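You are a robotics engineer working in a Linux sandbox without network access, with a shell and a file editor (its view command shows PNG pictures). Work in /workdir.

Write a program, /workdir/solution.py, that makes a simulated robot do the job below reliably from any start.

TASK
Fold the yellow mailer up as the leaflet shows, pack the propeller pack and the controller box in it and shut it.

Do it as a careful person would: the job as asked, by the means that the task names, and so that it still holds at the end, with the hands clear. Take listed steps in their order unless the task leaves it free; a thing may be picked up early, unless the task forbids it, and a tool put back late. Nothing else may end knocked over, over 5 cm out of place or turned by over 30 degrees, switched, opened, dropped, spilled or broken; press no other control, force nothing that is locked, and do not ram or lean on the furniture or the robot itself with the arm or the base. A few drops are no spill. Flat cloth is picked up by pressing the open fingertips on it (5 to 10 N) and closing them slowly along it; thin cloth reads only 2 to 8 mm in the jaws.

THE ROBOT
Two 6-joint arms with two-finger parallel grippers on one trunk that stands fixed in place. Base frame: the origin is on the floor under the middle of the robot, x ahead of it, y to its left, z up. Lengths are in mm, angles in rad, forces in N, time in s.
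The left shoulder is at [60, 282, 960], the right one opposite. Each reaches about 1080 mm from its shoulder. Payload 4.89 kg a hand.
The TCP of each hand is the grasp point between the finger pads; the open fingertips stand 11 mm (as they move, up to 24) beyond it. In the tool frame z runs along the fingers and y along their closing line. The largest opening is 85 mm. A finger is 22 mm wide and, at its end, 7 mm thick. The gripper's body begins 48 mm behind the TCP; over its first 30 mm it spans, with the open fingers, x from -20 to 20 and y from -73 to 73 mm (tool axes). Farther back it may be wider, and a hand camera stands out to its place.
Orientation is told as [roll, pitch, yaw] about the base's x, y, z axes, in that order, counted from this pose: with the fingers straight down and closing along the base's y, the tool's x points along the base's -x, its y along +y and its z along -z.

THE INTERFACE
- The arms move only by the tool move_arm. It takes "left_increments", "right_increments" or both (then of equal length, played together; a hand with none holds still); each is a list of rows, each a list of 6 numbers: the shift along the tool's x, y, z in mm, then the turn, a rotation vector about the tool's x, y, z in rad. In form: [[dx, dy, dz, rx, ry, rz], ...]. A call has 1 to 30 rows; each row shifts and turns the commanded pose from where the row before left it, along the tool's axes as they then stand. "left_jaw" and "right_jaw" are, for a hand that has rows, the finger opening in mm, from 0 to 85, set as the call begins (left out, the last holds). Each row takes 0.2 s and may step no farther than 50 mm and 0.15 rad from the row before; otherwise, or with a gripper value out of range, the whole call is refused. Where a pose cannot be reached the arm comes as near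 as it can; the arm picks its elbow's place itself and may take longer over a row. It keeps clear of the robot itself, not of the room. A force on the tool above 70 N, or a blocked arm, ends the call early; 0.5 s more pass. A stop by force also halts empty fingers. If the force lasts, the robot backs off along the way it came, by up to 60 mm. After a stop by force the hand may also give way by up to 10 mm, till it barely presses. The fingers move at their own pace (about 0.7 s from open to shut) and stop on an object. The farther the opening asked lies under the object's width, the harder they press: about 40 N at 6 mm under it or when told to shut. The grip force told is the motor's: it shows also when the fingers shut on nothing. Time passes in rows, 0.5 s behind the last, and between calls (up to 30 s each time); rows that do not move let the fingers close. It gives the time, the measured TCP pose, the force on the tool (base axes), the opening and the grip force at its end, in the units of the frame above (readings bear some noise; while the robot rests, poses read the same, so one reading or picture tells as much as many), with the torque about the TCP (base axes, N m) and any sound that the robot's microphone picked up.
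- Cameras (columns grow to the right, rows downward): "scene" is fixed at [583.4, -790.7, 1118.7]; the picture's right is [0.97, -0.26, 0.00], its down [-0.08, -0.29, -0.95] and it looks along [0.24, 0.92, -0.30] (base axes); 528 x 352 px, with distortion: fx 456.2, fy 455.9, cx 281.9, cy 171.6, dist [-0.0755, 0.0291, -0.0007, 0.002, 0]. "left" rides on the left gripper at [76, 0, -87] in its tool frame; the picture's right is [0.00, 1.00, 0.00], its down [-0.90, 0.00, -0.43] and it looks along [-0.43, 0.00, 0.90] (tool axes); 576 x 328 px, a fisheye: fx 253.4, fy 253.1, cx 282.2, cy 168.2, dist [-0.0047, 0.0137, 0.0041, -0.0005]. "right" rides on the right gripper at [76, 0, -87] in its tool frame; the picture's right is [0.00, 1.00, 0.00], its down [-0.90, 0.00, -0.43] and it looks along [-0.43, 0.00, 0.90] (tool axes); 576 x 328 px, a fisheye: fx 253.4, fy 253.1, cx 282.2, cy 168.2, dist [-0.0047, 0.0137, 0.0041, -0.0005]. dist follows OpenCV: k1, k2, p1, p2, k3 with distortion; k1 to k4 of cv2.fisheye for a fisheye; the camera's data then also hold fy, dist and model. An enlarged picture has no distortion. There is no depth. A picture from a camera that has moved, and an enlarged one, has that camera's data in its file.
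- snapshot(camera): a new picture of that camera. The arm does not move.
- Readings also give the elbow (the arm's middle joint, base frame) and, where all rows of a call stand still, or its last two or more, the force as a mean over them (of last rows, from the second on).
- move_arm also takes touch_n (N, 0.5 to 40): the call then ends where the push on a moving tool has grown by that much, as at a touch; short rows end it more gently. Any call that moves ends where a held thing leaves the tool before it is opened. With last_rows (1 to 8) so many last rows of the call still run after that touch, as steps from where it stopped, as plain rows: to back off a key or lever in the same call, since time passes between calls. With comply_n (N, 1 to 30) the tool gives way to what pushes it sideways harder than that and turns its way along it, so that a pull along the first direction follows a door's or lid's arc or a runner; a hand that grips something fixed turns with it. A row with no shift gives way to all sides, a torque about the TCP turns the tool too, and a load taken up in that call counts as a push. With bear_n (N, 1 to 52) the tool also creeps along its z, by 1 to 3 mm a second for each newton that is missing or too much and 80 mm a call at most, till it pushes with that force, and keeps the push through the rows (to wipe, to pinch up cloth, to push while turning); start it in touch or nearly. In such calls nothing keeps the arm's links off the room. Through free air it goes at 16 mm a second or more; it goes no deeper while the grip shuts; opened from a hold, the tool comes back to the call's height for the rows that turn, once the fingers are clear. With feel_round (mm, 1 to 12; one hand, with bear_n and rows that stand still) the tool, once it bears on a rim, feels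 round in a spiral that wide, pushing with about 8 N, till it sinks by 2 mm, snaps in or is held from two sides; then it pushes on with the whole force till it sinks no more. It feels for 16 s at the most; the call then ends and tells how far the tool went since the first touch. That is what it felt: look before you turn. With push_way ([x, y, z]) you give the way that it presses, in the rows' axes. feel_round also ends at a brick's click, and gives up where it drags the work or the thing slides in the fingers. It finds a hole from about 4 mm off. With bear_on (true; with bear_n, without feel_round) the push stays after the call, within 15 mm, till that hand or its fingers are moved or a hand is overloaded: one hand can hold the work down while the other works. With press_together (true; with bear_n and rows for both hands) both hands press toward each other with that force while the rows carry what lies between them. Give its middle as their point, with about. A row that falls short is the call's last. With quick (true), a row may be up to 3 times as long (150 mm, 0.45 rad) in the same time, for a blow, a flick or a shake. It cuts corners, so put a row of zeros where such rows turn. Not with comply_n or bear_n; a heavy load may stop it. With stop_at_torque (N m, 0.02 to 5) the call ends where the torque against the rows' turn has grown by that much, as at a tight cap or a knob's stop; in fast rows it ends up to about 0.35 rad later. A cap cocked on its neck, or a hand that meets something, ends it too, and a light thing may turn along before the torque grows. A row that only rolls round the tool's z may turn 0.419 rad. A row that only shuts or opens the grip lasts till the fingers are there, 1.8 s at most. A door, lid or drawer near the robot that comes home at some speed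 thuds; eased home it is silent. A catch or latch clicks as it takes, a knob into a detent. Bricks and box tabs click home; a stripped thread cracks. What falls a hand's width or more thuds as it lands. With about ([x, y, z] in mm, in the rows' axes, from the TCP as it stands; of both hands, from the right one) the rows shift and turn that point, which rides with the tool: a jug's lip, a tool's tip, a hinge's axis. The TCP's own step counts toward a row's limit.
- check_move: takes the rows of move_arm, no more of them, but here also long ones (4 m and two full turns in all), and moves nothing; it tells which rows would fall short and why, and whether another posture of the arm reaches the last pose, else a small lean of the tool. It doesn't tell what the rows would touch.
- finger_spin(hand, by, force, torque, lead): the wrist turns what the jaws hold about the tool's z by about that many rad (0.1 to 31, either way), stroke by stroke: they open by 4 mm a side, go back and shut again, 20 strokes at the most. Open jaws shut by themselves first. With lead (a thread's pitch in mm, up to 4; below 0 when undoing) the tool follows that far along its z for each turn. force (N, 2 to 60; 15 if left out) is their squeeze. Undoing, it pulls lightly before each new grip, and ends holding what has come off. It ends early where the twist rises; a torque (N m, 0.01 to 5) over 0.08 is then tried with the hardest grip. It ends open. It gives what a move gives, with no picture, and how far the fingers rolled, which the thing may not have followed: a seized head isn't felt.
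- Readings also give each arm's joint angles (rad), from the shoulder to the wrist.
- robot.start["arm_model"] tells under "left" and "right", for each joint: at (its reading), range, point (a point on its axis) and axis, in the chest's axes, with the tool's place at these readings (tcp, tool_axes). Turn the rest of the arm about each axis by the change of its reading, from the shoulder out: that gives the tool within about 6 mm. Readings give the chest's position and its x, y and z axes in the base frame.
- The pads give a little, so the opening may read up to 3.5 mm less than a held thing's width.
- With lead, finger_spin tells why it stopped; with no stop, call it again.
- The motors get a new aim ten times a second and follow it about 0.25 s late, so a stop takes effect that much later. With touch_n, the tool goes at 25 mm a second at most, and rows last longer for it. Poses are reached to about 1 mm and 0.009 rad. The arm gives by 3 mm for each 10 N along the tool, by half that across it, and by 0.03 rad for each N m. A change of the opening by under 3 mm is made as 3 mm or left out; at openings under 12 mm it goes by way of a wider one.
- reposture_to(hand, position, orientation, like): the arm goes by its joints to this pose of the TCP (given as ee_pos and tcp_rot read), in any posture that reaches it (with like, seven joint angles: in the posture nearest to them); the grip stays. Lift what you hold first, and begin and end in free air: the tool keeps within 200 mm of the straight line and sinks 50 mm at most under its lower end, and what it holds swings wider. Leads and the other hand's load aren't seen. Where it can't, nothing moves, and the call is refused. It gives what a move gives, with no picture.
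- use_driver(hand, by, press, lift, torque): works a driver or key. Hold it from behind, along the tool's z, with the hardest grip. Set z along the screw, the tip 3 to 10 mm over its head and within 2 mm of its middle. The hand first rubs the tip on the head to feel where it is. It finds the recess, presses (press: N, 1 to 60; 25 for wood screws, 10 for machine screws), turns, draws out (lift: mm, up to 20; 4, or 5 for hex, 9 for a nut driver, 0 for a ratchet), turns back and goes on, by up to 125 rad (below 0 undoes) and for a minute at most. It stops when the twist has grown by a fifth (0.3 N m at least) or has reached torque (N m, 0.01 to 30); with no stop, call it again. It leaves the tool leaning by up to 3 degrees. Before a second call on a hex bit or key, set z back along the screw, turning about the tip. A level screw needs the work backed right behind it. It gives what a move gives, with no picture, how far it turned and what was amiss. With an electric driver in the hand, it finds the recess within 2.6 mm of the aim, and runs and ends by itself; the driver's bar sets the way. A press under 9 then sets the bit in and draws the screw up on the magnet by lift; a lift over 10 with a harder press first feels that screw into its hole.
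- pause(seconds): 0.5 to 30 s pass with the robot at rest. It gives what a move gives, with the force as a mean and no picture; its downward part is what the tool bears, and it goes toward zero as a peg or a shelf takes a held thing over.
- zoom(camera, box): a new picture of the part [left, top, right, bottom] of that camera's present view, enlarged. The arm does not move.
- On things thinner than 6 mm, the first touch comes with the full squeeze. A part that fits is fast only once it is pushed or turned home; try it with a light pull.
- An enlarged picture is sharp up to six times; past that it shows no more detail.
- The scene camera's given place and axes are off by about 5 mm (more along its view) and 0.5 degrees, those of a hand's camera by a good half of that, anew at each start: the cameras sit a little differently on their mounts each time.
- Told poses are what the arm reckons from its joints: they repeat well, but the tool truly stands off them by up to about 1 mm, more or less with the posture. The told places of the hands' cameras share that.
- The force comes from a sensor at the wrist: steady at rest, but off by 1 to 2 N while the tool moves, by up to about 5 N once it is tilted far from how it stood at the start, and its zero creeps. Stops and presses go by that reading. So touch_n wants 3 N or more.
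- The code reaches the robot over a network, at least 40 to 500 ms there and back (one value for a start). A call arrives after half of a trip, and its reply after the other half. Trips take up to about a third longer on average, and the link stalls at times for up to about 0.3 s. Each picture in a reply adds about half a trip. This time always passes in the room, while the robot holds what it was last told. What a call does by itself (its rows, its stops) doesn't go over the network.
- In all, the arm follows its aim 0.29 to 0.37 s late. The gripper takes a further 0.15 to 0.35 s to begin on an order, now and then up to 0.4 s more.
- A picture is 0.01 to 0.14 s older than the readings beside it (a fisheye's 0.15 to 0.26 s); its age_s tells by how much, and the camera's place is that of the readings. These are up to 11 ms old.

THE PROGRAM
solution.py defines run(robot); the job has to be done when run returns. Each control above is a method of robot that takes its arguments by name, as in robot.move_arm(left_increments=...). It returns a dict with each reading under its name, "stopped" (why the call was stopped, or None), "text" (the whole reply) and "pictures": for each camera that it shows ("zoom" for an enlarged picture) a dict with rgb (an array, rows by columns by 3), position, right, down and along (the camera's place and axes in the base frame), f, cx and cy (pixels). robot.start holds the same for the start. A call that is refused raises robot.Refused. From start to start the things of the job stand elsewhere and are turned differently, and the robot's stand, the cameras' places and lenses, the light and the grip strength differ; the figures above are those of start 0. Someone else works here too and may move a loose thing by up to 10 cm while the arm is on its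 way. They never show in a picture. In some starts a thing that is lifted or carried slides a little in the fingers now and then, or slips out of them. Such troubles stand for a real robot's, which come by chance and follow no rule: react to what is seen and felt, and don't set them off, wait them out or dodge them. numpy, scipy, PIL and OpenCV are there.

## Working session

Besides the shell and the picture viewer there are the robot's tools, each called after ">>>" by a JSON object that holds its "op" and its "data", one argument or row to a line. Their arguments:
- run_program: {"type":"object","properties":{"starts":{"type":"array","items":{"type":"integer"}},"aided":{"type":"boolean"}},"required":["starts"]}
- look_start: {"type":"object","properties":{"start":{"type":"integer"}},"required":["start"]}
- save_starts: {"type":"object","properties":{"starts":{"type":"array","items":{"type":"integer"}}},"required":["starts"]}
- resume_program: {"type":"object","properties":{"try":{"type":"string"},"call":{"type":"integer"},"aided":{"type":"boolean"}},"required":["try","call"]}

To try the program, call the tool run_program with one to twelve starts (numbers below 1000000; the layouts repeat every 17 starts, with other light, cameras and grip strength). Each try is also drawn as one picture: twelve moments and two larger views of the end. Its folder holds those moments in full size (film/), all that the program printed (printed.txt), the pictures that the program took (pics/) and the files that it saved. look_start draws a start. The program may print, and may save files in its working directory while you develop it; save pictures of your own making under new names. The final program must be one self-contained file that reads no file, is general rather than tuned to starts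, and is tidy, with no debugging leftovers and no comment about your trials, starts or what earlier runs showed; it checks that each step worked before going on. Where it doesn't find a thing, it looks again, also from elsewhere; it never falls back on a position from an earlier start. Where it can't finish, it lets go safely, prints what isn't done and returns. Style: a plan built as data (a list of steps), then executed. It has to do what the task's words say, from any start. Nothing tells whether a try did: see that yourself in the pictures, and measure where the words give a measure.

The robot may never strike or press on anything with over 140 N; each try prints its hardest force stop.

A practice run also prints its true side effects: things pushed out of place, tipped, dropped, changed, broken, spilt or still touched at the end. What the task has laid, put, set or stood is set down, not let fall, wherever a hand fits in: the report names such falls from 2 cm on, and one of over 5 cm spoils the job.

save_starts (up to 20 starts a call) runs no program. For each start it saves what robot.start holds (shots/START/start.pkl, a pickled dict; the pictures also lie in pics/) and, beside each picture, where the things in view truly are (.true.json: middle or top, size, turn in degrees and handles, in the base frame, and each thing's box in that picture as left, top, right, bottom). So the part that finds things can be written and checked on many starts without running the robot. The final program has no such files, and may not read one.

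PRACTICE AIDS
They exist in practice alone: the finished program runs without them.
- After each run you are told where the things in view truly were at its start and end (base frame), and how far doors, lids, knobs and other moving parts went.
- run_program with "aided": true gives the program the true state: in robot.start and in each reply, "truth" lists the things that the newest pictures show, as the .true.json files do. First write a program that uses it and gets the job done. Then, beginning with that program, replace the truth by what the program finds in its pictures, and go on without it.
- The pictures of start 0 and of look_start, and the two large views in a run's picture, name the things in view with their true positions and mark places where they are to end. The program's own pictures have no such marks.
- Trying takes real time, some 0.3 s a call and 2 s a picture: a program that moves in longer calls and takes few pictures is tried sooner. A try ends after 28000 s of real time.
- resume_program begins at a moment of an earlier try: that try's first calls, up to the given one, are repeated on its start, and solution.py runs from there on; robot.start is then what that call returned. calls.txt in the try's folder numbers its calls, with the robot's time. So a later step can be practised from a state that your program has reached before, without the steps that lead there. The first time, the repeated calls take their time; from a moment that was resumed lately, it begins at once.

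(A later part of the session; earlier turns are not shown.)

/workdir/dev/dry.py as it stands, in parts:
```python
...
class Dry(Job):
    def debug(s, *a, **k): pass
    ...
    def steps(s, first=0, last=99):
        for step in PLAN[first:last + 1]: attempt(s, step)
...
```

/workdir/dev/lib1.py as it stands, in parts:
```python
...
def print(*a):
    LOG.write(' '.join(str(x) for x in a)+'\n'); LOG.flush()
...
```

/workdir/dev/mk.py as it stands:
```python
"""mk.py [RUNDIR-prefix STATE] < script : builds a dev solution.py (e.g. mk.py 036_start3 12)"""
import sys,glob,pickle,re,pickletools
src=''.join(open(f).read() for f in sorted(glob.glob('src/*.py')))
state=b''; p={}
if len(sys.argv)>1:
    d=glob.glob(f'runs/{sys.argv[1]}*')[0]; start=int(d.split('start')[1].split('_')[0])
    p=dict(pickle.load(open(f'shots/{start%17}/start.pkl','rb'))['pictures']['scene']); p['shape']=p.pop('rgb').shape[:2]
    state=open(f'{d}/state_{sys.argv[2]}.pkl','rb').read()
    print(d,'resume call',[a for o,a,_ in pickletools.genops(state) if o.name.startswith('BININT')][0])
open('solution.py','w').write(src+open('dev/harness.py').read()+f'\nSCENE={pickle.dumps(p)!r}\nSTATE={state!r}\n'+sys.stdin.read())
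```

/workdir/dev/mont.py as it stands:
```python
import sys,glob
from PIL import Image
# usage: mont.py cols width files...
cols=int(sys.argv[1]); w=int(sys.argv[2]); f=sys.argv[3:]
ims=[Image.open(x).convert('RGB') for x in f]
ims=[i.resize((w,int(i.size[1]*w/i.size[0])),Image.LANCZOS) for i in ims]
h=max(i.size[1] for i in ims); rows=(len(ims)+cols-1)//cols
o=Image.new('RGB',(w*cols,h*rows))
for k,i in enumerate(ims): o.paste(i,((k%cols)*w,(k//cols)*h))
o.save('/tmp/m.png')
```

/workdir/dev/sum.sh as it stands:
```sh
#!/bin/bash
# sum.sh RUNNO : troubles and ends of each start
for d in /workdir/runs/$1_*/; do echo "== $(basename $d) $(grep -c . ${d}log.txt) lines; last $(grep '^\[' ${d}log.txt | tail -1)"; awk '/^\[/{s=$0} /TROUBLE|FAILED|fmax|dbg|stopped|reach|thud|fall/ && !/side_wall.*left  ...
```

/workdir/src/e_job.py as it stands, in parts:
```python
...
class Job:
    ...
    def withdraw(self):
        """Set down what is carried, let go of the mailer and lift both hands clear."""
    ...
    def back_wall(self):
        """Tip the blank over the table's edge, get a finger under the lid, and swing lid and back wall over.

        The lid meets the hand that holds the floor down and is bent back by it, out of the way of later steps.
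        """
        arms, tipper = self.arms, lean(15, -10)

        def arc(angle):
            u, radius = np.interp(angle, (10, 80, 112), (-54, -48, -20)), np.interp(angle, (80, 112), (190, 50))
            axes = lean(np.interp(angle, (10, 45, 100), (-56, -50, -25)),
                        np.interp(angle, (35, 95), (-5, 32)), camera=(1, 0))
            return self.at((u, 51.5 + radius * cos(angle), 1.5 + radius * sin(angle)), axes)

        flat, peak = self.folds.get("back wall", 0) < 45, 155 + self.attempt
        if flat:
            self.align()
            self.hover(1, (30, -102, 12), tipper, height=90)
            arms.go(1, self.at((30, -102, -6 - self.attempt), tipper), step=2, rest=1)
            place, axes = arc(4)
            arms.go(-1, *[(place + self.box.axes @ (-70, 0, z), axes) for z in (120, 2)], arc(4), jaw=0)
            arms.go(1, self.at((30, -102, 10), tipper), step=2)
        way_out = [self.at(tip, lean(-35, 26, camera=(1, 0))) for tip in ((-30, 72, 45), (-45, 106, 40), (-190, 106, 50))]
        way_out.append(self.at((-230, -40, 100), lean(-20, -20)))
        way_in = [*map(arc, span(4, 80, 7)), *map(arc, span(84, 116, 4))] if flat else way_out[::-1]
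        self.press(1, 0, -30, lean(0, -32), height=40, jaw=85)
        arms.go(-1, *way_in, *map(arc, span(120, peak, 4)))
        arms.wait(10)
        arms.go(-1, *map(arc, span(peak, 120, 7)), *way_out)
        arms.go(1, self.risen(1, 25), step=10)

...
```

>>> {"op": "run_program", "data": {
  "starts": [32,24,20,23,27,29],
  "aided": true
}}

```text
start 32: the program ran to its end; ended at 965 s after 352 calls; force stops 0; side effects: none; picture: runs/055_start32/film.png
truly, at the start (base frame, mm): yellow mailer middle [746.0, -50.0, 751.0], turned -58.0 degrees; propeller pack middle [743.0, 241.0, 758.0], turned 136.0 degrees; yellow mailer inside top [749.0, -48.0, 753.0], turned -58.0 degrees; controller box middle [863.0, -329.0, 759.0], turned -129.0 degrees; yellow mailer left inner wall middle [646.0, 111.0, 751.0], turned to -0.0 degrees (shut 90.0, open 0.0); yellow mailer right front ear middle [733.0, -184.0, 751.0], turned to -0.0 degrees (shut 90.0, open 0.0); yellow mailer left wall top middle [664.0, 82.0, 751.0], turned to -0.0 degrees (shut 90.0, open 0.0); red plug middle [652.0, -552.0, 757.0], turned 0.0 degrees; yellow mailer left outer wall middle [683.0, 52.0, 751.0], turned to -0.0 degrees (shut 90.0, open 0.0); yellow mailer front wall middle [676.0, -94.0, 751.0], turned to 0.0 degrees (shut 90.0, open 0.0); yellow mailer left back ear middle [759.0, 84.0, 751.0], turned to 0.0 degrees (shut 90.0, open 0.0); yellow plug middle [715.0, -560.0, 756.0], turned 0.0 degrees; yellow mailer right wall top middle [827.0, -182.0, 751.0], turned to -0.0 degrees (shut 90.0, open 0.0); yellow mailer right inner wall middle [845.0, -211.0, 751.0], turned to -0.0 degrees (shut 90.0, open 0.0); yellow mailer right outer wall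 middle [809.0, -152.0, 751.0], turned to -0.0 degrees (shut 90.0, open 0.0); yellow mailer left lid wing middle [833.0, 122.0, 751.0], turned to 0.0 degrees (shut 90.0, open 0.0)
truly, at the end (base frame, mm): yellow mailer middle [683.0, -9.0, 751.0], turned -89.0 degrees; propeller pack middle [676.0, -12.0, 779.0], turned 91.0 degrees; yellow mailer inside top [687.0, -9.0, 753.0], turned -89.0 degrees; controller box middle [688.0, -8.0, 762.0], turned -178.0 degrees; yellow mailer right wall top middle [685.0, -94.0, 814.0], turned to 92.3 degrees (shut 90.0, open 0.0); yellow mailer right lid wing middle [686.0, -86.0, 789.0], turned to 90.2 degrees (shut 90.0, open 0.0); yellow mailer right outer wall middle [685.0, -98.0, 783.0], turned to 89.6 degrees (shut 90.0, open 0.0); yellow mailer right inner wall middle [684.0, -91.0, 784.0], turned to 87.1 degrees (shut 90.0, open 0.0); yellow mailer lid middle [683.0, -9.0, 812.0], turned to 91.4 degrees (shut 90.0, open 0.0); yellow mailer left wall top middle [681.0, 76.0, 814.0], turned to 93.1 degrees (shut 90.0, open 0.0); yellow mailer front wall middle [631.0, -10.0, 783.0], turned to 89.2 degrees (shut 90.0, open 0.0); yellow mailer tuck flap middle [634.0, -10.0, 782.0], turned to 88.2 degrees (shut 90.0, open 0.0)
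truly, parts that move: yellow mailer left inner wall turns from 90 (shut) to 0 (open) degrees: -0 at the start, -0 to 99.1 on the way, 86.3 at the end; yellow mailer right front ear turns from 90 (shut) to 0 (open) degrees: -0 at the start, -23.2 to 162.5 on the way, 89.4 at the end; yellow mailer left wall top turns from 90 (shut) to 0 (open) degrees: -0 at the start, -0 to 99.5 on the way, 93.1 at the end; yellow mailer left outer wall turns from 90 (shut) to 0 (open) degrees: -0 at the start, -0 to 90.4 on the way, 89.6 at the end; yellow mailer front wall turns from 90 (shut) to 0 (open) degrees: 0 at the start, -2.7 to 144.8 on the way, 89.2 at the end; yellow mailer left back ear turns from 90 (shut) to 0 (open) degrees: 0 at the start, -55.5 to 151.6 on the way, 89.5 at the end; yellow mailer right wall top turns from 90 (shut) to 0 (open) degrees: -0 at the start, -0 to 99.5 on the way, 92.3 at the end; yellow mailer right inner wall turns from 90 (shut) to 0 (open) degrees: -0 at the start, -0 to 109.7 on the way, 87.1 at the end

start 24: the program ran to its end; ended at 943 s after 360 calls; force stops 0; side effects: none; picture: runs/055_start24/film.png
truly, at the start (base frame, mm): yellow mailer middle [768.0, 114.0, 752.0], turned -76.0 degrees; propeller pack middle [759.0, 360.0, 760.0], turned -38.0 degrees; yellow mailer inside top [772.0, 115.0, 753.0], turned -76.0 degrees; controller box middle [951.0, -176.0, 759.0], turned -127.0 degrees; yellow mailer left inner wall middle [723.0, 297.0, 751.0], turned to 0.0 degrees (shut 90.0, open 0.0); yellow mailer left wall top middle [731.0, 264.0, 751.0], turned to -0.0 degrees (shut 90.0, open 0.0); yellow mailer left outer wall middle [739.0, 230.0, 751.0], turned to -0.0 degrees (shut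 90.0, open 0.0); yellow mailer left front ear middle [663.0, 199.0, 752.0], turned to -0.0 degrees (shut 90.0, open 0.0); yellow mailer left back ear middle [821.0, 238.0, 751.0], turned to 0.0 degrees (shut 90.0, open 0.0); yellow mailer left lid wing middle [904.0, 251.0, 751.0], turned to 0.0 degrees (shut 90.0, open 0.0); yellow mailer right front ear middle [715.0, -10.0, 752.0], turned to -0.0 degrees (shut 90.0, open 0.0); yellow mailer front wall middle [688.0, 94.0, 752.0], turned to -0.0 degrees (shut 90.0, open 0.0); yellow mailer back wall middle [849.0, 134.0, 751.0], turned to 0.0 degrees (shut 90.0, open 0.0); yellow mailer lid middle [928.0, 154.0, 751.0], turned to -0.0 degrees (shut 90.0, open 0.0); yellow mailer right inner wall middle [814.0, -69.0, 751.0], turned to 0.0 degrees (shut 90.0, open 0.0); yellow mailer right wall top middle [805.0, -36.0, 751.0], turned to 0.0 degrees (shut 90.0, open 0.0)
truly, at the end (base frame, mm): yellow mailer middle [678.0, -9.0, 751.0], turned -88.0 degrees; propeller pack middle [670.0, -11.0, 779.0], turned -88.0 degrees; yellow mailer inside top [682.0, -9.0, 753.0], turned -88.0 degrees; controller box middle [680.0, -10.0, 762.0], turned -177.0 degrees; yellow mailer right wall top middle [681.0, -94.0, 814.0], turned to 91.5 degrees (shut 90.0, open 0.0); yellow mailer right lid wing middle [682.0, -85.0, 789.0], turned to 90.7 degrees (shut 90.0, open 0.0); yellow mailer right outer wall middle [681.0, -97.0, 783.0], turned to 89.6 degrees (shut 90.0, open 0.0); yellow mailer right inner wall middle [681.0, -90.0, 784.0], turned to 87.9 degrees (shut 90.0, open 0.0); yellow mailer lid middle [678.0, -9.0, 812.0], turned to 91.4 degrees (shut 90.0, open 0.0); yellow mailer left wall top middle [674.0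, 76.0, 814.0], turned to 93.3 degrees (shut 90.0, open 0.0); yellow mailer front wall middle [626.0, -11.0, 783.0], turned to 89.2 degrees (shut 90.0, open 0.0); yellow mailer tuck flap middle [629.0, -11.0, 782.0], turned to 88.2 degrees (shut 90.0, open 0.0)
truly, parts that move: yellow mailer left inner wall turns from 90 (shut) to 0 (open) degrees: 0 at the start, 0 to 98.9 on the way, 86.1 at the end; yellow mailer left wall top turns from 90 (shut) to 0 (open) degrees: -0 at the start, -0 to 99.6 on the way, 93.3 at the end; yellow mailer left outer wall turns from 90 (shut) to 0 (open) degrees: -0 at the start, -0.1 to 90.4 on the way, 89.6 at the end; yellow mailer left front ear turns from 90 (shut) to 0 (open) degrees: -0 at the start, -22 to 161.8 on the way, 89.4 at the end; yellow mailer left back ear turns from 90 (shut) to 0 (open) degrees: 0 at the start, -39.4 to 152.4 on the way, 89.5 at the end; yellow mailer left lid wing turns from 90 (shut) to 0 (open) degrees: 0 at the start, 0 to 159.1 on the way, 89.2 at the end; yellow mailer right front ear turns from 90 (shut) to 0 (open) degrees: -0 at the start, -22 to 164.4 on the way, 89.4 at the end; yellow mailer front wall turns from 90 (shut) to 0 (open) degrees: -0 at the start, -2.8 to 144.3 on the way, 89.2 at the end

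start 20: the program ran to its end; ended at 994 s after 359 calls; force stops 0; side effects: none; picture: runs/055_start20/film.png
truly, at the start (base frame, mm): yellow mailer middle [789.0, 75.0, 752.0], turned -107.0 degrees; propeller pack middle [1000.0, 315.0, 758.0], turned 56.0 degrees; yellow mailer inside top [793.0, 73.0, 753.0], turned -107.0 degrees; controller box middle [814.0, -266.0, 759.0], turned -113.0 degrees; yellow mailer right inner wall middle [733.0, -106.0, 752.0], turned to -0.0 degrees (shut 90.0, open 0.0); yellow mailer right wall top middle [743.0, -73.0, 752.0], turned to -0.0 degrees (shut 90.0, open 0.0); yellow mailer left front ear middle [743.0, 201.0, 752.0], turned to -0.0 degrees (shut 90.0, open 0.0); yellow mailer right front ear middle [679.0, -4.0, 752.0], turned to -0.0 degrees (shut 90.0, open 0.0); yellow mailer left inner wall middle [845.0, 255.0, 752.0], turned to -0.0 degrees (shut 90.0, open 0.0); yellow mailer right outer wall middle [754.0, -40.0, 752.0], turned to 0.0 degrees (shut 90.0, open 0.0); yellow mailer left wall top middle [835.0, 222.0, 752.0], turned to -0.0 degrees (shut 90.0, open 0.0); red plug middle [701.0, -403.0, 757.0], turned 0.0 degrees; yellow mailer left outer wall middle [825.0, 189.0, 752.0], turned to 0.0 degrees (shut 90.0, open 0.0); yellow mailer right back ear middle [835.0, -52.0, 752.0], turned to -0.0 degrees (shut 90.0, open 0.0); yellow plug middle [764.0, -410.0, 756.0], turned 0.0 degrees; yellow mailer front wall middle [710.0, 99.0, 752.0], turned to -0.0 degrees (shut 90.0, open 0.0)
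truly, at the end (base frame, mm): yellow mailer middle [735.0, -4.0, 751.0], turned -84.0 degrees; propeller pack middle [730.0, -4.0, 779.0], turned -85.0 degrees; yellow mailer inside top [739.0, -4.0, 753.0], turned -84.0 degrees; controller box middle [738.0, -7.0, 762.0], turned -173.0 degrees; yellow mailer right wall top middle [744.0, -89.0, 814.0], turned to 91.2 degrees (shut 90.0, open 0.0); yellow mailer right lid wing middle [744.0, -80.0, 789.0], turned to 92.6 degrees (shut 90.0, open 0.0); yellow mailer right outer wall middle [744.0, -92.0, 783.0], turned to 89.6 degrees (shut 90.0, open 0.0); yellow mailer right inner wall middle [743.0, -85.0, 784.0], turned to 88.2 degrees (shut 90.0, open 0.0); yellow mailer lid middle [735.0, -4.0, 812.0], turned to 91.5 degrees (shut 90.0, open 0.0); yellow mailer left wall top middle [726.0, 80.0, 814.0], turned to 91.8 degrees (shut 90.0, open 0.0); yellow mailer front wall middle [683.0, -10.0, 783.0], turned to 89.2 degrees (shut 90.0, open 0.0); yellow mailer tuck flap middle [686.0, -9.0, 782.0], turned to 88.1 degrees (shut 90.0, open 0.0)
truly, parts that move: yellow mailer right inner wall turns from 90 (shut) to 0 (open) degrees: -0 at the start, -0 to 109.7 on the way, 88.2 at the end; yellow mailer right wall top turns from 90 (shut) to 0 (open) degrees: -0 at the start, -0 to 99.3 on the way, 91.2 at the end; yellow mailer left front ear turns from 90 (shut) to 0 (open) degrees: -0 at the start, -21.8 to 163.5 on the way, 89.4 at the end; yellow mailer right front ear turns from 90 (shut) to 0 (open) degrees: -0 at the start, -21.8 to 162.2 on the way, 89.4 at the end; yellow mailer left inner wall turns from 90 (shut) to 0 (open) degrees: -0 at the start, -0 to 99.4 on the way, 87.6 at the end; yellow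 mailer right outer wall turns from 90 (shut) to 0 (open) degrees: 0 at the start, 0 to 90.4 on the way, 89.6 at the end; yellow mailer left wall top turns from 90 (shut) to 0 (open) degrees: -0 at the start, -0 to 99.4 on the way, 91.8 at the end; yellow mailer left outer wall turns from 90 (shut) to 0 (open) degrees: 0 at the start, -0.1 to 90.4 on the way, 89.6 at the end

start 23: the program ran to its end; ended at 965 s after 365 calls; force stops 0; side effects: none; picture: runs/055_start23/film.png
truly, at the start (base frame, mm): yellow mailer middle [828.0, 77.0, 752.0], turned 33.0 degrees; propeller pack middle [877.0, 488.0, 758.0], turned -85.0 degrees; yellow mailer inside top [826.0, 80.0, 753.0], turned 33.0 degrees; controller box middle [870.0, -183.0, 759.0], turned 52.0 degrees; yellow mailer tuck flap middle [696.0, 280.0, 751.0], turned to 0.0 degrees (shut 90.0, open 0.0); yellow mailer left lid wing middle [655.0, 160.0, 752.0], turned to -0.0 degrees (shut 90.0, open 0.0); yellow mailer lid middle [738.0, 215.0, 752.0], turned to -0.0 degrees (shut 90.0, open 0.0); yellow mailer left inner wall middle [670.0, -26.0, 752.0], turned to -0.0 degrees (shut 90.0, open 0.0); yellow mailer left back ear middle [694.0, 86.0, 752.0], turned to -0.0 degrees (shut 90.0, open 0.0); yellow mailer left wall top middle [699.0, -8.0, 752.0], turned to -0.0 degrees (shut 90.0, open 0.0); red plug middle [701.0, -403.0, 757.0], turned 0.0 degrees; yellow mailer right lid wing middle [822.0, 269.0, 752.0], turned to -0.0 degrees (shut 90.0, open 0.0); yellow mailer back wall middle [783.0, 147.0, 752.0], turned to -0.0 degrees (shut 90.0, open 0.0); yellow mailer left outer wall middle [728.0, 11.0, 752.0], turned to 0.0 degrees (shut 90.0, open 0.0);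 yellow mailer left front ear middle [783.0, -50.0, 752.0], turned to -0.0 degrees (shut 90.0, open 0.0); yellow plug middle [764.0, -410.0, 756.0], turned 0.0 degrees
truly, at the end (base frame, mm): yellow mailer middle [737.0, -7.0, 751.0], turned -89.0 degrees; propeller pack middle [733.0, -7.0, 779.0], turned 90.0 degrees; yellow mailer inside top [741.0, -7.0, 753.0], turned -89.0 degrees; controller box middle [743.0, -8.0, 762.0], turned 1.0 degrees; yellow mailer right wall top middle [738.0, -92.0, 814.0], turned to 90.9 degrees (shut 90.0, open 0.0); yellow mailer right lid wing middle [739.0, -83.0, 789.0], turned to 93.7 degrees (shut 90.0, open 0.0); yellow mailer right outer wall middle [738.0, -96.0, 783.0], turned to 89.6 degrees (shut 90.0, open 0.0); yellow mailer right inner wall middle [738.0, -89.0, 784.0], turned to 88.4 degrees (shut 90.0, open 0.0); yellow mailer lid middle [737.0, -7.0, 812.0], turned to 91.5 degrees (shut 90.0, open 0.0); yellow mailer left wall top middle [736.0, 78.0, 814.0], turned to 93.2 degrees (shut 90.0, open 0.0); yellow mailer front wall middle [685.0, -8.0, 783.0], turned to 89.2 degrees (shut 90.0, open 0.0); yellow mailer tuck flap middle [688.0, -8.0, 782.0], turned to 88.1 degrees (shut 90.0, open 0.0)
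truly, parts that move: yellow mailer tuck flap turns from 90 (shut) to 0 (open) degrees: 0 at the start, 0 to 155.1 on the way, 88.1 at the end; yellow mailer left lid wing turns from 90 (shut) to 0 (open) degrees: -0 at the start, -0 to 158.6 on the way, 89 at the end; yellow mailer lid turns from 90 (shut) to 0 (open) degrees: -0 at the start, -42.7 to 91.5 on the way, 91.5 at the end; yellow mailer left inner wall turns from 90 (shut) to 0 (open) degrees: -0 at the start, -0 to 99.4 on the way, 86.1 at the end; yellow mailer left back ear turns from 90 (shut) to 0 (open) degrees: -0 at the start, -48 to 155.5 on the way, 89.5 at the end; yellow mailer left wall top turns from 90 (shut) to 0 (open) degrees: -0 at the start, -0 to 99.5 on the way, 93.2 at the end; yellow mailer right lid wing turns from 90 (shut) to 0 (open) degrees: -0 at the start, -0 to 169.4 on the way, 93.7 at the end; yellow mailer back wall turns from 90 (shut) to 0 (open) degrees: -0 at the start, -0.2 to 151.9 on the way, 91.2 at the end

start 27: the program ran to its end; ended at 947 s after 366 calls; force stops 0; side effects: none; picture: runs/055_start27/film.png
truly, at the start (base frame, mm): yellow mailer middle [784.0, 176.0, 752.0], turned 28.0 degrees; propeller pack middle [828.0, 486.0, 758.0], turned 144.0 degrees; yellow mailer inside top [783.0, 180.0, 753.0], turned 28.0 degrees; controller box middle [808.0, -61.0, 759.0], turned -132.0 degrees; yellow mailer tuck flap middle [671.0, 390.0, 751.0], turned to 0.0 degrees (shut 90.0, open 0.0); yellow mailer left inner wall middle [618.0, 88.0, 752.0], turned to -0.0 degrees (shut 90.0, open 0.0); yellow mailer lid middle [707.0, 322.0, 752.0], turned to -0.0 degrees (shut 90.0, open 0.0); yellow mailer left wall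 top middle [648.0, 104.0, 752.0], turned to -0.0 degrees (shut 90.0, open 0.0); yellow mailer left front ear middle [728.0, 54.0, 752.0], turned to -0.0 degrees (shut 90.0, open 0.0); yellow mailer left lid wing middle [619.0, 275.0, 752.0], turned to -0.0 degrees (shut 90.0, open 0.0); yellow mailer right lid wing middle [796.0, 369.0, 752.0], turned to -0.0 degrees (shut 90.0, open 0.0); yellow mailer left outer wall middle [678.0, 120.0, 752.0], turned to 0.0 degrees (shut 90.0, open 0.0); yellow mailer back wall middle [746.0, 250.0, 752.0], turned to -0.0 degrees (shut 90.0, open 0.0); yellow mailer left back ear middle [651.0, 198.0, 752.0], turned to -0.0 degrees (shut 90.0, open 0.0); red plug middle [651.0, -353.0, 757.0], turned 0.0 degrees; yellow mailer right back ear middle [841.0, 299.0, 752.0], turned to -0.0 degrees (shut 90.0, open 0.0)
truly, at the end (base frame, mm): yellow mailer middle [680.0, -21.0, 751.0], turned -93.0 degrees; propeller pack middle [675.0, -22.0, 779.0], turned 86.0 degrees; yellow mailer inside top [684.0, -21.0, 753.0], turned -93.0 degrees; controller box middle [687.0, -22.0, 762.0], turned 178.0 degrees; yellow mailer right wall top middle [676.0, -106.0, 814.0], turned to 92.5 degrees (shut 90.0, open 0.0); yellow mailer right lid wing middle [678.0, -98.0, 789.0], turned to 91.1 degrees (shut 90.0, open 0.0); yellow mailer right outer wall middle [676.0, -110.0, 783.0], turned to 89.6 degrees (shut 90.0, open 0.0); yellow mailer right inner wall middle [676.0, -102.0, 784.0], turned to 86.8 degrees (shut 90.0, open 0.0); yellow mailer lid middle [680.0, -21.0, 812.0], turned to 91.3 degrees (shut 90.0, open 0.0); yellow mailer front wall middle [628.0, -19.0, 783.0], turned to 89.2 degrees (shut 90.0, open 0.0); yellow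 mailer tuck flap middle [631.0, -19.0, 782.0], turned to 88.3 degrees (shut 90.0, open 0.0); yellow mailer left wall top middle [684.0, 64.0, 814.0], turned to 93.6 degrees (shut 90.0, open 0.0); red plug middle [651.0, -353.0, 757.0], turned 0.0 degrees; yellow mailer back wall middle [731.0, -24.0, 783.0], turned to 91.2 degrees (shut 90.0, open 0.0)
truly, parts that move: yellow mailer tuck flap turns from 90 (shut) to 0 (open) degrees: 0 at the start, 0 to 155.7 on the way, 88.3 at the end; yellow mailer left inner wall turns from 90 (shut) to 0 (open) degrees: -0 at the start, -0 to 99.4 on the way, 85.7 at the end; yellow mailer lid turns from 90 (shut) to 0 (open) degrees: -0 at the start, -44.5 to 91.5 on the way, 91.3 at the end; yellow mailer left wall top turns from 90 (shut) to 0 (open) degrees: -0 at the start, -0 to 99.3 on the way, 93.6 at the end; yellow mailer left front ear turns from 90 (shut) to 0 (open) degrees: -0 at the start, -24.7 to 169.9 on the way, 89.4 at the end; yellow mailer left lid wing turns from 90 (shut) to 0 (open) degrees: -0 at the start, -0.3 to 159.5 on the way, 89.2 at the end; yellow mailer right lid wing turns from 90 (shut) to 0 (open) degrees: -0 at the start, -0 to 163.2 on the way, 91.1 at the end; yellow mailer left outer wall turns from 90 (shut) to 0 (open) degrees: 0 at the start, 0 to 90.4 on the way, 89.6 at the end

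start 29: the program ran to its end; ended at 929 s after 363 calls; force stops 0; side effects: none; picture: runs/055_start29/film.png
truly, at the start (base frame, mm): yellow mailer middle [800.0, 27.0, 752.0], turned 33.0 degrees; propeller pack middle [970.0, 287.0, 758.0], turned -109.0 degrees; yellow mailer inside top [798.0, 30.0, 753.0], turned 33.0 degrees; controller box middle [910.0, -300.0, 759.0], turned -51.0 degrees; yellow mailer tuck flap middle [670.0, 230.0, 752.0], turned to 0.0 degrees (shut 90.0, open 0.0); yellow mailer lid middle [712.0, 165.0, 752.0], turned to 0.0 degrees (shut 90.0, open 0.0); yellow mailer right lid wing middle [796.0, 219.0, 752.0], turned to -0.0 degrees (shut 90.0, open 0.0); yellow mailer left front ear middle [754.0, -100.0, 752.0], turned to -0.0 degrees (shut 90.0, open 0.0); yellow mailer left inner wall middle [641.0, -75.0, 752.0], turned to -0.0 degrees (shut 90.0, open 0.0); yellow mailer left wall top middle [670.0, -57.0, 752.0], turned to -0.0 degrees (shut 90.0, open 0.0); yellow mailer left lid wing middle [627.0, 111.0, 752.0], turned to -0.0 degrees (shut 90.0, open 0.0); red plug middle [701.0, -503.0, 757.0], turned 0.0 degrees; yellow mailer left outer wall middle [699.0, -38.0, 752.0], turned to -0.0 degrees (shut 90.0, open 0.0); yellow mailer back wall middle [755.0, 97.0, 752.0], turned to -0.1 degrees (shut 90.0, open 0.0); yellow plug middle [764.0, -510.0, 756.0], turned 0.0 degrees; yellow mailer right back ear middle [847.0, 153.0, 752.0], turned to -0.0 degrees (shut 90.0, open 0.0)
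truly, at the end (base frame, mm): yellow mailer middle [734.0, -8.0, 751.0], turned -86.0 degrees; propeller pack middle [728.0, -8.0, 779.0], turned 94.0 degrees; yellow mailer inside top [738.0, -7.0, 753.0], turned -86.0 degrees; controller box middle [738.0, -10.0, 762.0], turned 5.0 degrees; yellow mailer right wall top middle [740.0, -93.0, 814.0], turned to 92.6 degrees (shut 90.0, open 0.0); yellow mailer right front ear middle [711.0, -95.0, 782.0], turned to 89.4 degrees (shut 90.0, open 0.0); yellow mailer right lid wing middle [741.0, -84.0, 789.0], turned to 89.6 degrees (shut 90.0, open 0.0); yellow mailer right outer wall middle [740.0, -96.0, 783.0], turned to 89.6 degrees (shut 90.0, open 0.0); yellow mailer right inner wall middle [740.0, -89.0, 784.0], turned to 86.7 degrees (shut 90.0, open 0.0); yellow mailer lid middle [734.0, -8.0, 812.0], turned to 91.2 degrees (shut 90.0, open 0.0); yellow mailer left wall top middle [728.0, 77.0, 814.0], turned to 92.4 degrees (shut 90.0, open 0.0); yellow mailer front wall middle [682.0, -11.0, 783.0], turned to 89.2 degrees (shut 90.0, open 0.0); yellow mailer tuck flap middle [685.0, -11.0, 782.0], turned to 88.4 degrees (shut 90.0, open 0.0)
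truly, parts that move: yellow mailer tuck flap turns from 90 (shut) to 0 (open) degrees: 0 at the start, 0 to 156.2 on the way, 88.4 at the end; yellow mailer lid turns from 90 (shut) to 0 (open) degrees: 0 at the start, -43.2 to 91.5 on the way, 91.2 at the end; yellow mailer right lid wing turns from 90 (shut) to 0 (open) degrees: -0 at the start, -0 to 160.9 on the way, 89.6 at the end; yellow mailer left front ear turns from 90 (shut) to 0 (open) degrees: -0 at the start, -22.2 to 161.4 on the way, 89.4 at the end; yellow mailer left inner wall turns from 90 (shut) to 0 (open) degrees: -0 at the start, -0 to 110 on the way, 87 at the end; yellow mailer left wall top turns from 90 (shut) to 0 (open) degrees: -0 at the start, -0 to 99.6 on the way, 92.4 at the end; yellow mailer left lid wing turns from 90 (shut) to 0 (open) degrees: -0 at the start, -0 to 161.3 on the way, 89.3 at the end; yellow mailer left outer wall turns from 90 (shut) to 0 (open) degrees: -0 at the start, -0.1 to 90.4 on the way, 89.6 at the end
```

```bash
cd /workdir && cp -r src src_stage6 && dev/sum.sh 055 && grep -h "saw" runs/055_start2[04]/log.txt | cut -c1-170
```

```text
== 055_start20 72 lines; last [24] @354 end
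[8] @48 back_wall
  TROUBLE the back wall stands at 83 degrees
    dbg BW=84 LBE=-15 LID=-17 RBE=-15 box [716.0, -9.0] -88.0 tilt 0 err [-0.3  0.8  0.9] 
[22] @310 wing -1
      #323 wing:987 stopped in row 8 (left hand): the held thing left the tool
[24] @354 end
    dbg LID=92 RW=93 TF=88 box [735.0, -4.0] -84.0 tilt 0 err [ 1.4  1.5 -0.4] 
== 055_start23 73 lines; last [24] @360 end
[8] @55 back_wall
  TROUBLE the back wall stands at 84 degrees
    dbg BW=85 LBE=-15 LID=-18 RBE=-15 box [718.0, -10.0] -90.0 tilt 0 err [ 0.1  0.9 -0.1] 
[24] @360 end
    dbg LID=92 RW=94 TF=88 box [737.0, -7.0] -89.0 tilt 0 err [ 2.   1.2 -0.9] 
== 055_start24 73 lines; last [24] @355 end
[1] @9 park blue
      #16 carry:660 stopped in row 1 (right hand): the held thing left the tool
  TROUBLE stopped in row 1 (right hand): the held thing left the tool
    dbg  box [768.0, 114.0] -76.0 tilt 0 err [-1.   1.  -0.2] 
[24] @355 end
    dbg LID=91 RW=91 TF=88 box [678.0, -9.0] -88.0 tilt 0 err [-0.6  1.4 -0.1] 
== 055_start27 73 lines; last [24] @361 end
[8] @55 back_wall
  TROUBLE the back wall stands at 83 degrees
    dbg BW=85 LBE=-17 LID=-20 RBE=-17 box [661.0, -20.0] -93.0 tilt 0 err [ 1.7  1.8 -0.2] 
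[24] @361 end
    dbg LID=91 RW=91 TF=88 box [680.0, -21.0] -93.0 tilt 0 err [ 0.8  0.2 -0.3] 
== 055_start29 73 lines; last [24] @358 end
[8] @54 back_wall
  TROUBLE the back wall stands at 84 degrees
    dbg BW=86 LBE=-21 LID=-19 RBE=-21 box [721.0, -10.0] -90.0 tilt 0 err [-2.7 -0.   0.3] 
[24] @358 end
    dbg LID=91 RW=90 TF=88 box [734.0, -8.0] -86.0 tilt 0 err [0.1 0.9 0.3] 
== 055_start32 71 lines; last [24] @347 end
[8] @42 back_wall
  TROUBLE the back wall stands at 83 degrees
    dbg BW=86 LBE=-19 LID=-19 RBE=-19 box [667.0, -10.0] -90.0 tilt 0 err [0.1 2.1 0.1] 
[24] @347 end
    dbg LID=91 RW=90 TF=88 box [683.0, -9.0] -89.0 tilt 0 err [0.5 0.7 0. ] 
    #63 saw BW=83 LID=-14 | BW=84 LBE=-15 LID=-17 RBE=-15 box [716.0, -9.0] -88.0 tilt 0 err [-0.3  0.8  0.9]
    #72 saw BW=82 LID=-13 | BW=84 LBE=-15 LID=-17 RBE=-15 box [716.0, -9.0] -88.0 tilt 0 err [-1.3  0.4  0.7]
    #83 saw BW=87 LID=-17 | BW=87 LBE=-24 LID=-20 RBE=-24 box [716.0, -8.0] -87.0 tilt 0 err [-0.  0. -0.]
    #95 saw BW=87 LID=-19 FW=87 | BW=86 FW=86 LBE=-24 LFE=-9 LID=-20 RBE=-24 RFE=-9 box [719.0, -8.0] -89.0 tilt 0 err [ 1.2 -0.5  1.2]
    #114 saw BW=83 LID=-21 FW=92 LBE=88 LFE=88 | BW=81 LFE=93 LID=-20 RBE=-24 RFE=-9 box [723.0, -9.0] -88.0 tilt 0 err [ 1.  -0.5  0.8]
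    #136 saw BW=83 LID=-20 FW=92 RBE=89 RFE=89 | BW=81 LFE=93 LID=-20 RBE=87 RFE=93 box [726.0, -6.0] -87.0 tilt 0 err [0.6 0.3 0.1]
    #144 saw BW=89 LID=-19 FW=92 | LFE=93 LID=-20 RBE=87 RFE=93 box [726.0, -7.0] -87.0 tilt 0 err [ 0.8  1.1 -0. ]
    #174 saw BW=91 LID=-21 FW=91 ROW=92 RWT=90 RIW=90 | LFE=93 LID=-20 RWT=93 box [727.0, -6.0] -87.0 tilt 0 err [ 1.9 -0.7  1.1]
    #203 saw BW=91 LID=-20 FW=90 LOW=92 LWT=90 LIW=90 | LID=-20 LWT=93 box [728.0, -7.0] -86.0 tilt 0 err [ 1.6  2.  -0.9]
    #214 saw BW=91 LID=-21 FW=92 | LID=-20 box [729.0, -6.0] -86.0 tilt 0 err [ 1.2 -1.6  1.2]
    #222 saw BW=91 LID=-21 FW=91 | LID=-20 box [729.0, -6.0] -86.0 tilt 0 err [ 1.5 -1.7  1.2]
    #235 saw BW=91 LID=-21 FW=91 | LID=-20 box [729.0, -6.0] -86.0 tilt 0 err [ 1.3 -1.7  1.2]
    #249 saw BW=91 LID=-20 FW=91 | LID=-20 LIW=87 box [729.0, -6.0] -86.0 tilt 0 err [ 1.2  1.2 -0.4]
    #253 saw BW=91 LID=-20 FW=91 | LID=-20 LIW=87 box [729.0, -6.0] -86.0 tilt 0 err [ 1.2  1.4 -0.4]
    #266 saw BW=91 LID=-21 FW=91 | LID=-20 LIW=87 box [729.0, -6.0] -86.0 tilt 0 err [ 1.2  1.3 -0.4]
    #280 saw BW=91 LID=-21 FW=91 | LID=-20 box [729.0, -6.0] -86.0 tilt 0 err [ 1.6 -1.7  1.2]
    #299 saw BW=92 LID=-22 FW=91 TF=87 | LID=-20 box [733.0, -4.0] -84.0 tilt 0 err [ 1.3  1.3 -0.7]
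    #310 saw BW=94 LID=-26 FW=92 RW=89 | LID=-22 box [733.0, -4.0] -84.0 tilt 0 err [ 1.3  1.7 -0.7]
    #331 saw BW=95 LID=-28 FW=93 LW=84 | LID=-22 RW=93 box [736.0, -6.0] -85.0 tilt 0 err [ 1.3 -1.1  0.4]
    #354 saw BW=94 LID=90 FW=90 TF=90 | LID=92 LW=91 RW=93 box [735.0, -4.0] -84.0 tilt 0 err [ 1.4  1.5 -0.4]
    #86 saw BW=85 LID=-18 | BW=86 LBE=-20 LID=-19 LW=5 RBE=-20 box [670.0, -11.0] -91.0 tilt 0 err [-1.8  2.3  0.1]
    #98 saw BW=86 LID=-19 FW=87 | BW=85 FW=86 LBE=-20 LFE=-9 LID=-19 RBE=-20 RFE=-9 box [673.0, -10.0] -92.0 tilt 0 err [-1.2  1.1  0.4]
    #117 saw BW=84 LID=-22 FW=92 LBE=90 LFE=89 | BW=81 LBE=87 LID=-19 RBE=-20 RFE=-9 box [674.0, -12.0] -92.0 tilt 0 err [-0.6  0.3  0.7]
    #139 saw BW=82 LID=-20 FW=93 RBE=87 RFE=89 | BW=81 LBE=87 LID=-19 LW=5 RFE=94 box [676.0, -11.0] -91.0 tilt 0 err [-1.3 -0.1 -0.1]
    #147 saw BW=87 LID=-20 FW=93 | BW=86 LBE=86 LID=-19 LW=5 RBE=87 RFE=94 box [676.0, -11.0] -91.0 tilt 0 err [-1.4  0.2 -0.2]
    #176 saw BW=91 LID=-22 FW=91 ROW=91 RWT=90 RIW=90 | LBE=86 LID=-19 RWT=93 box [676.0, -11.0] -92.0 tilt 0 err [-0.5  0.5  1.1]
    #205 saw BW=91 LID=-21 FW=92 LOW=91 LWT=90 LIW=90 | LID=-19 LIW=86 LW=5 LWT=95 box [677.0, -10.0] -91.0 tilt 0 err [-0.9  1.   0. ]
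    #216 saw BW=92 LID=-23 FW=92 | LID=-19 LW=5 LWT=93 box [677.0, -9.0] -91.0 tilt 0 err [-0.8 -0.4  1.4]
    #224 saw BW=92 LID=-22 FW=92 | LID=-19 LW=5 LWT=93 box [677.0, -9.0] -91.0 tilt 0 err [-0.8 -0.4  1.4]
    #237 saw BW=92 LID=-22 FW=92 | LID=-19 LW=5 LWT=93 box [677.0, -9.0] -91.0 tilt 0 err [-0.7 -0.7  1.4]
    #251 saw BW=91 LID=-21 FW=92 | LID=-19 LIW=86 LW=5 LWT=93 box [677.0, -9.0] -91.0 tilt 0 err [-0.6  0.3  0.1]
    #255 saw BW=91 LID=-21 FW=92 | LID=-19 LIW=86 LW=5 LWT=93 box [677.0, -9.0] -91.0 tilt 0 err [-0.6  0.4  0.2]
    #268 saw BW=91 LID=-22 FW=92 | LID=-19 LIW=86 LW=5 LWT=93 box [677.0, -9.0] -91.0 tilt 0 err [-0.7  0.4  0.1]
    #282 saw BW=92 LID=-22 FW=92 | LID=-19 LW=5 LWT=93 box [677.0, -9.0] -91.0 tilt 0 err [-1.  -0.4  1.4]
    #301 saw BW=92 LID=-24 FW=92 TF=90 | LID=-19 LIW=86 LW=5 LWT=93 box [678.0, -8.0] -89.0 tilt 0 err [-0.5  0.5 -0.6]
    #312 saw BW=93 LID=-26 FW=92 RW=83 | LID=-21 LIW=86 LW=5 LWT=93 box [678.0, -8.0] -89.0 tilt 0 err [-0.7  1.3 -0.4]
    #332 saw BW=95 LID=-30 FW=93 LW=76 | LID=-21 LIW=86 LWT=93 RW=91 box [678.0, -10.0] -90.0 tilt 0 err [-0.1  0.8  0.6]
    #355 saw BW=93 LID=91 FW=90 TF=90 | LID=91 LIW=86 LW=89 LWT=93 RW=91 box [678.0, -9.0] -88.0 tilt 0 err [-0.6  1.4 -0.1]
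```

```bash
cd /workdir && sed -i 's/< 45, 155 + self.attempt/< 45, 158 + self.attempt/' src/e_job.py && grep -n "158 + self" src/e_job.py; ls runs/001*/pics runs/002*/pics | head -40; grep -h "back_wall" runs/055_start20/detail.txt | cut -c1-150 | tail -24
```

```text
277:        flat, peak = self.folds.get("back wall", 0) < 45, 158 + self.attempt
runs/002_start2/pics:
000_left.json
000_left.png
000_right.json
000_right.png
000_scene.json
000_scene.png
004_right.json
004_right.png
005_zoom.json
005_zoom.png
007_right.json
007_right.png
008_zoom.json
008_zoom.png
009_zoom.json
009_zoom.png
011_zoom.json
011_zoom.png
012_zoom.json
012_zoom.png
013_zoom.json
013_zoom.png
014_zoom.json
014_zoom.png
015_zoom.json
015_zoom.png
[8] @48 back_wall
  #50 121.6 back_wall:761 R FL [-0.7, 0.4, 0.7] w0.0 FR [0.8, 0.0, 3.9] w0.0
  #51 126.2 back_wall:763 L FL [-1.0, 1.6, 2.4] w0.0 FR [-0.2, 0.7, 3.2] w0.0
  #52 128.8 back_wall:764 R FL [-1.2, 2.0, 2.2] w0.0 FR [0.0, -0.4, -0.9] w0.0
  #55 140.4 back_wall:769 L FL [15.5, 0.0, 15.4] w0.0 FR [-0.6, -2.6, 27.1] w85.4
  #56 141.6 back_wall:769 L FL [12.9, 1.3, 18.9] w0.0 FR [-0.3, -2.4, 26.3] w85.4
  #58 159.7 back_wall:771 L FL [-1.8, 1.4, -0.1] w0.0 FR [-0.3, -2.9, 26.6] w85.4
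  #59 161.1 back_wall:772 R FL [-2.0, 1.3, 0.0] w0.0 FR [0.1, -0.8, -0.1] w85.0
  #75 207.1 back_wall:769 L FL [4.6, -0.2, 2.1] w0.0 FR [-4.3, -4.1, 26.0] w85.4
  #76 209.2 back_wall:769 L FL [13.5, -1.4, 15.6] w0.0 FR [-4.2, -3.5, 25.4] w85.4
  #78 227.7 back_wall:771 L FL [-1.7, 0.7, 0.7] w0.0 FR [-3.6, -2.6, 25.6] w85.4
  #79 229.1 back_wall:772 R FL [-1.5, 0.7, 0.6] w0.0 FR [-0.3, -1.0, -0.5] w85.0ls: cannot access 'runs/001*/pics': No such file or directory
```

```bash
cd /workdir && python3 dev/mont.py 3 480 runs/002_start2/pics/00[58]_zoom.png runs/002_start2/pics/009_zoom.png runs/002_start2/pics/01[1-4]_zoom.png 2>/dev/null; python3 -c "
from PIL import Image; print(Image.open('/tmp/m.png').size)"
```

```text
(1440, 1440)
```

View /tmp/m.png

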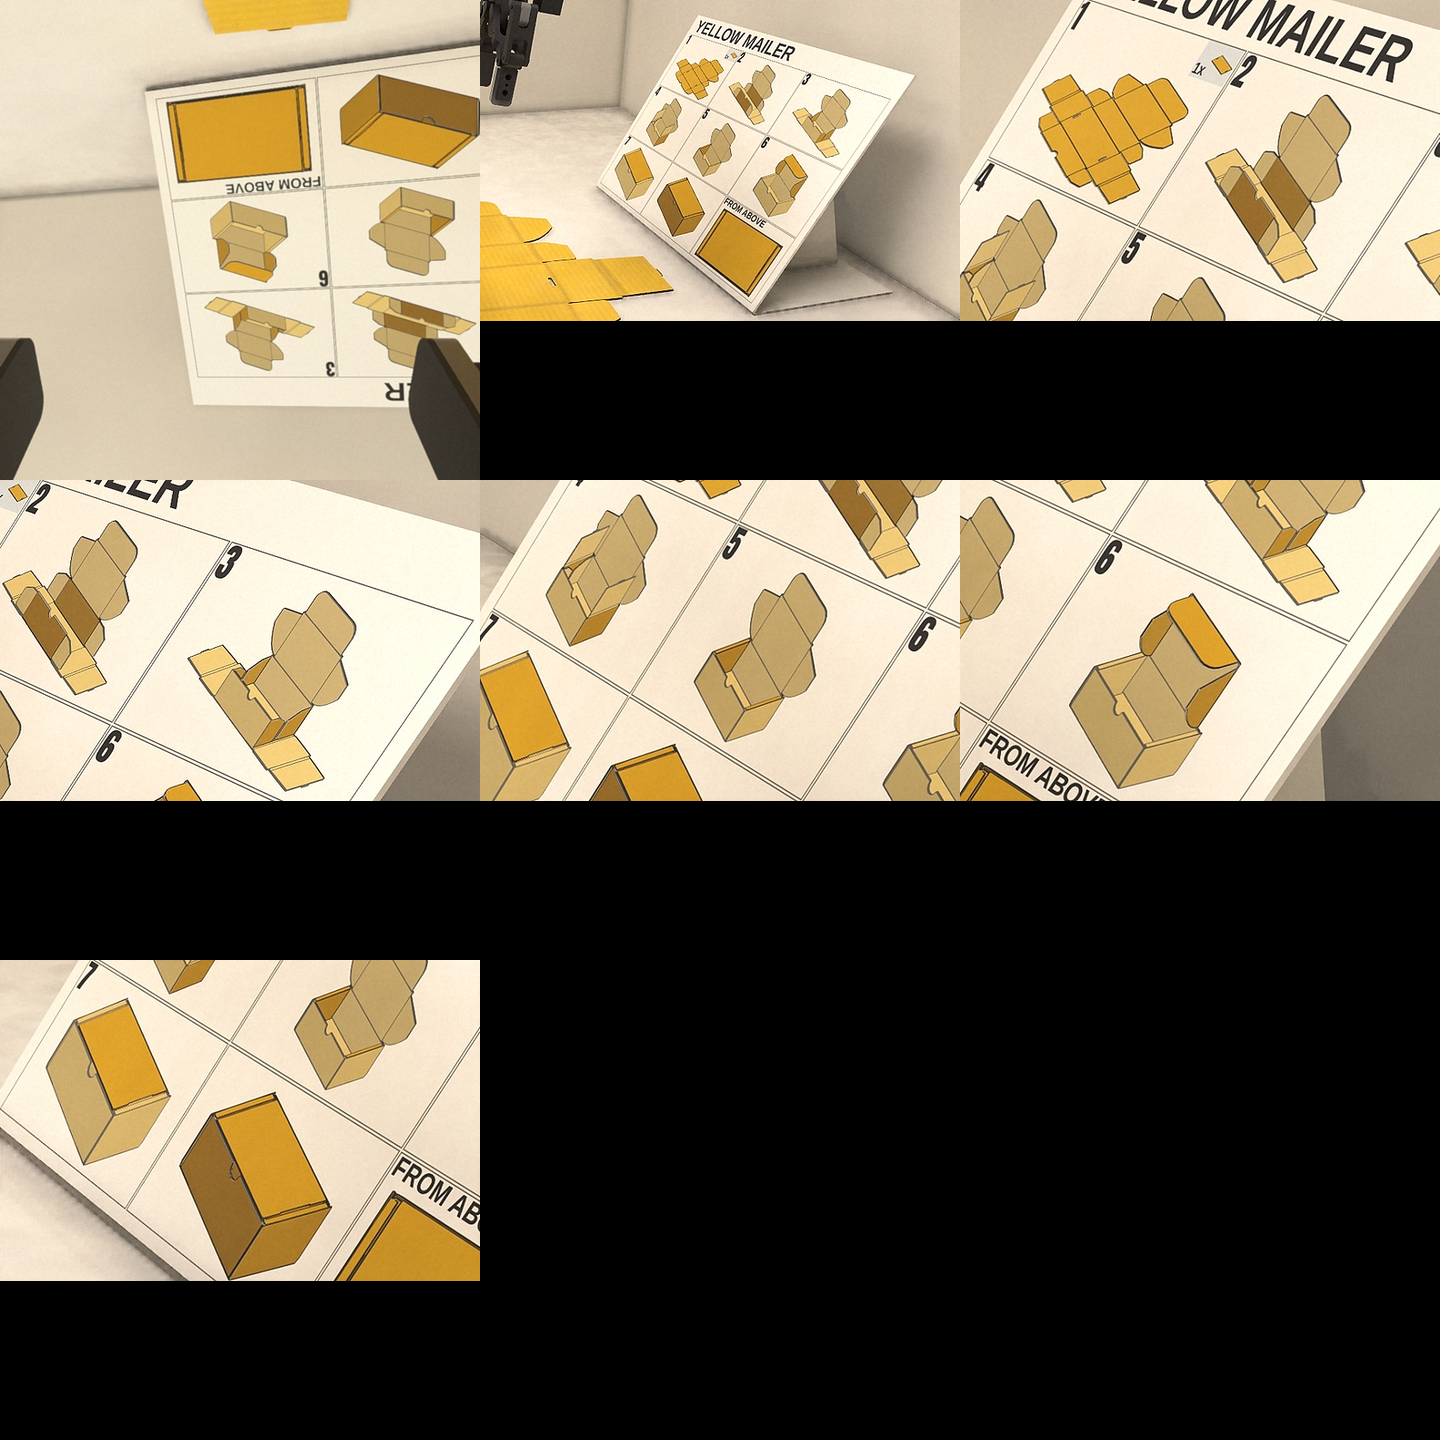

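```bash
cd /workdir && python3 dev/mk.py <<'E'
def script(j): j.steps(0,23,4); j.withdraw(); j.debug()
E
```

```text
(no output)
```

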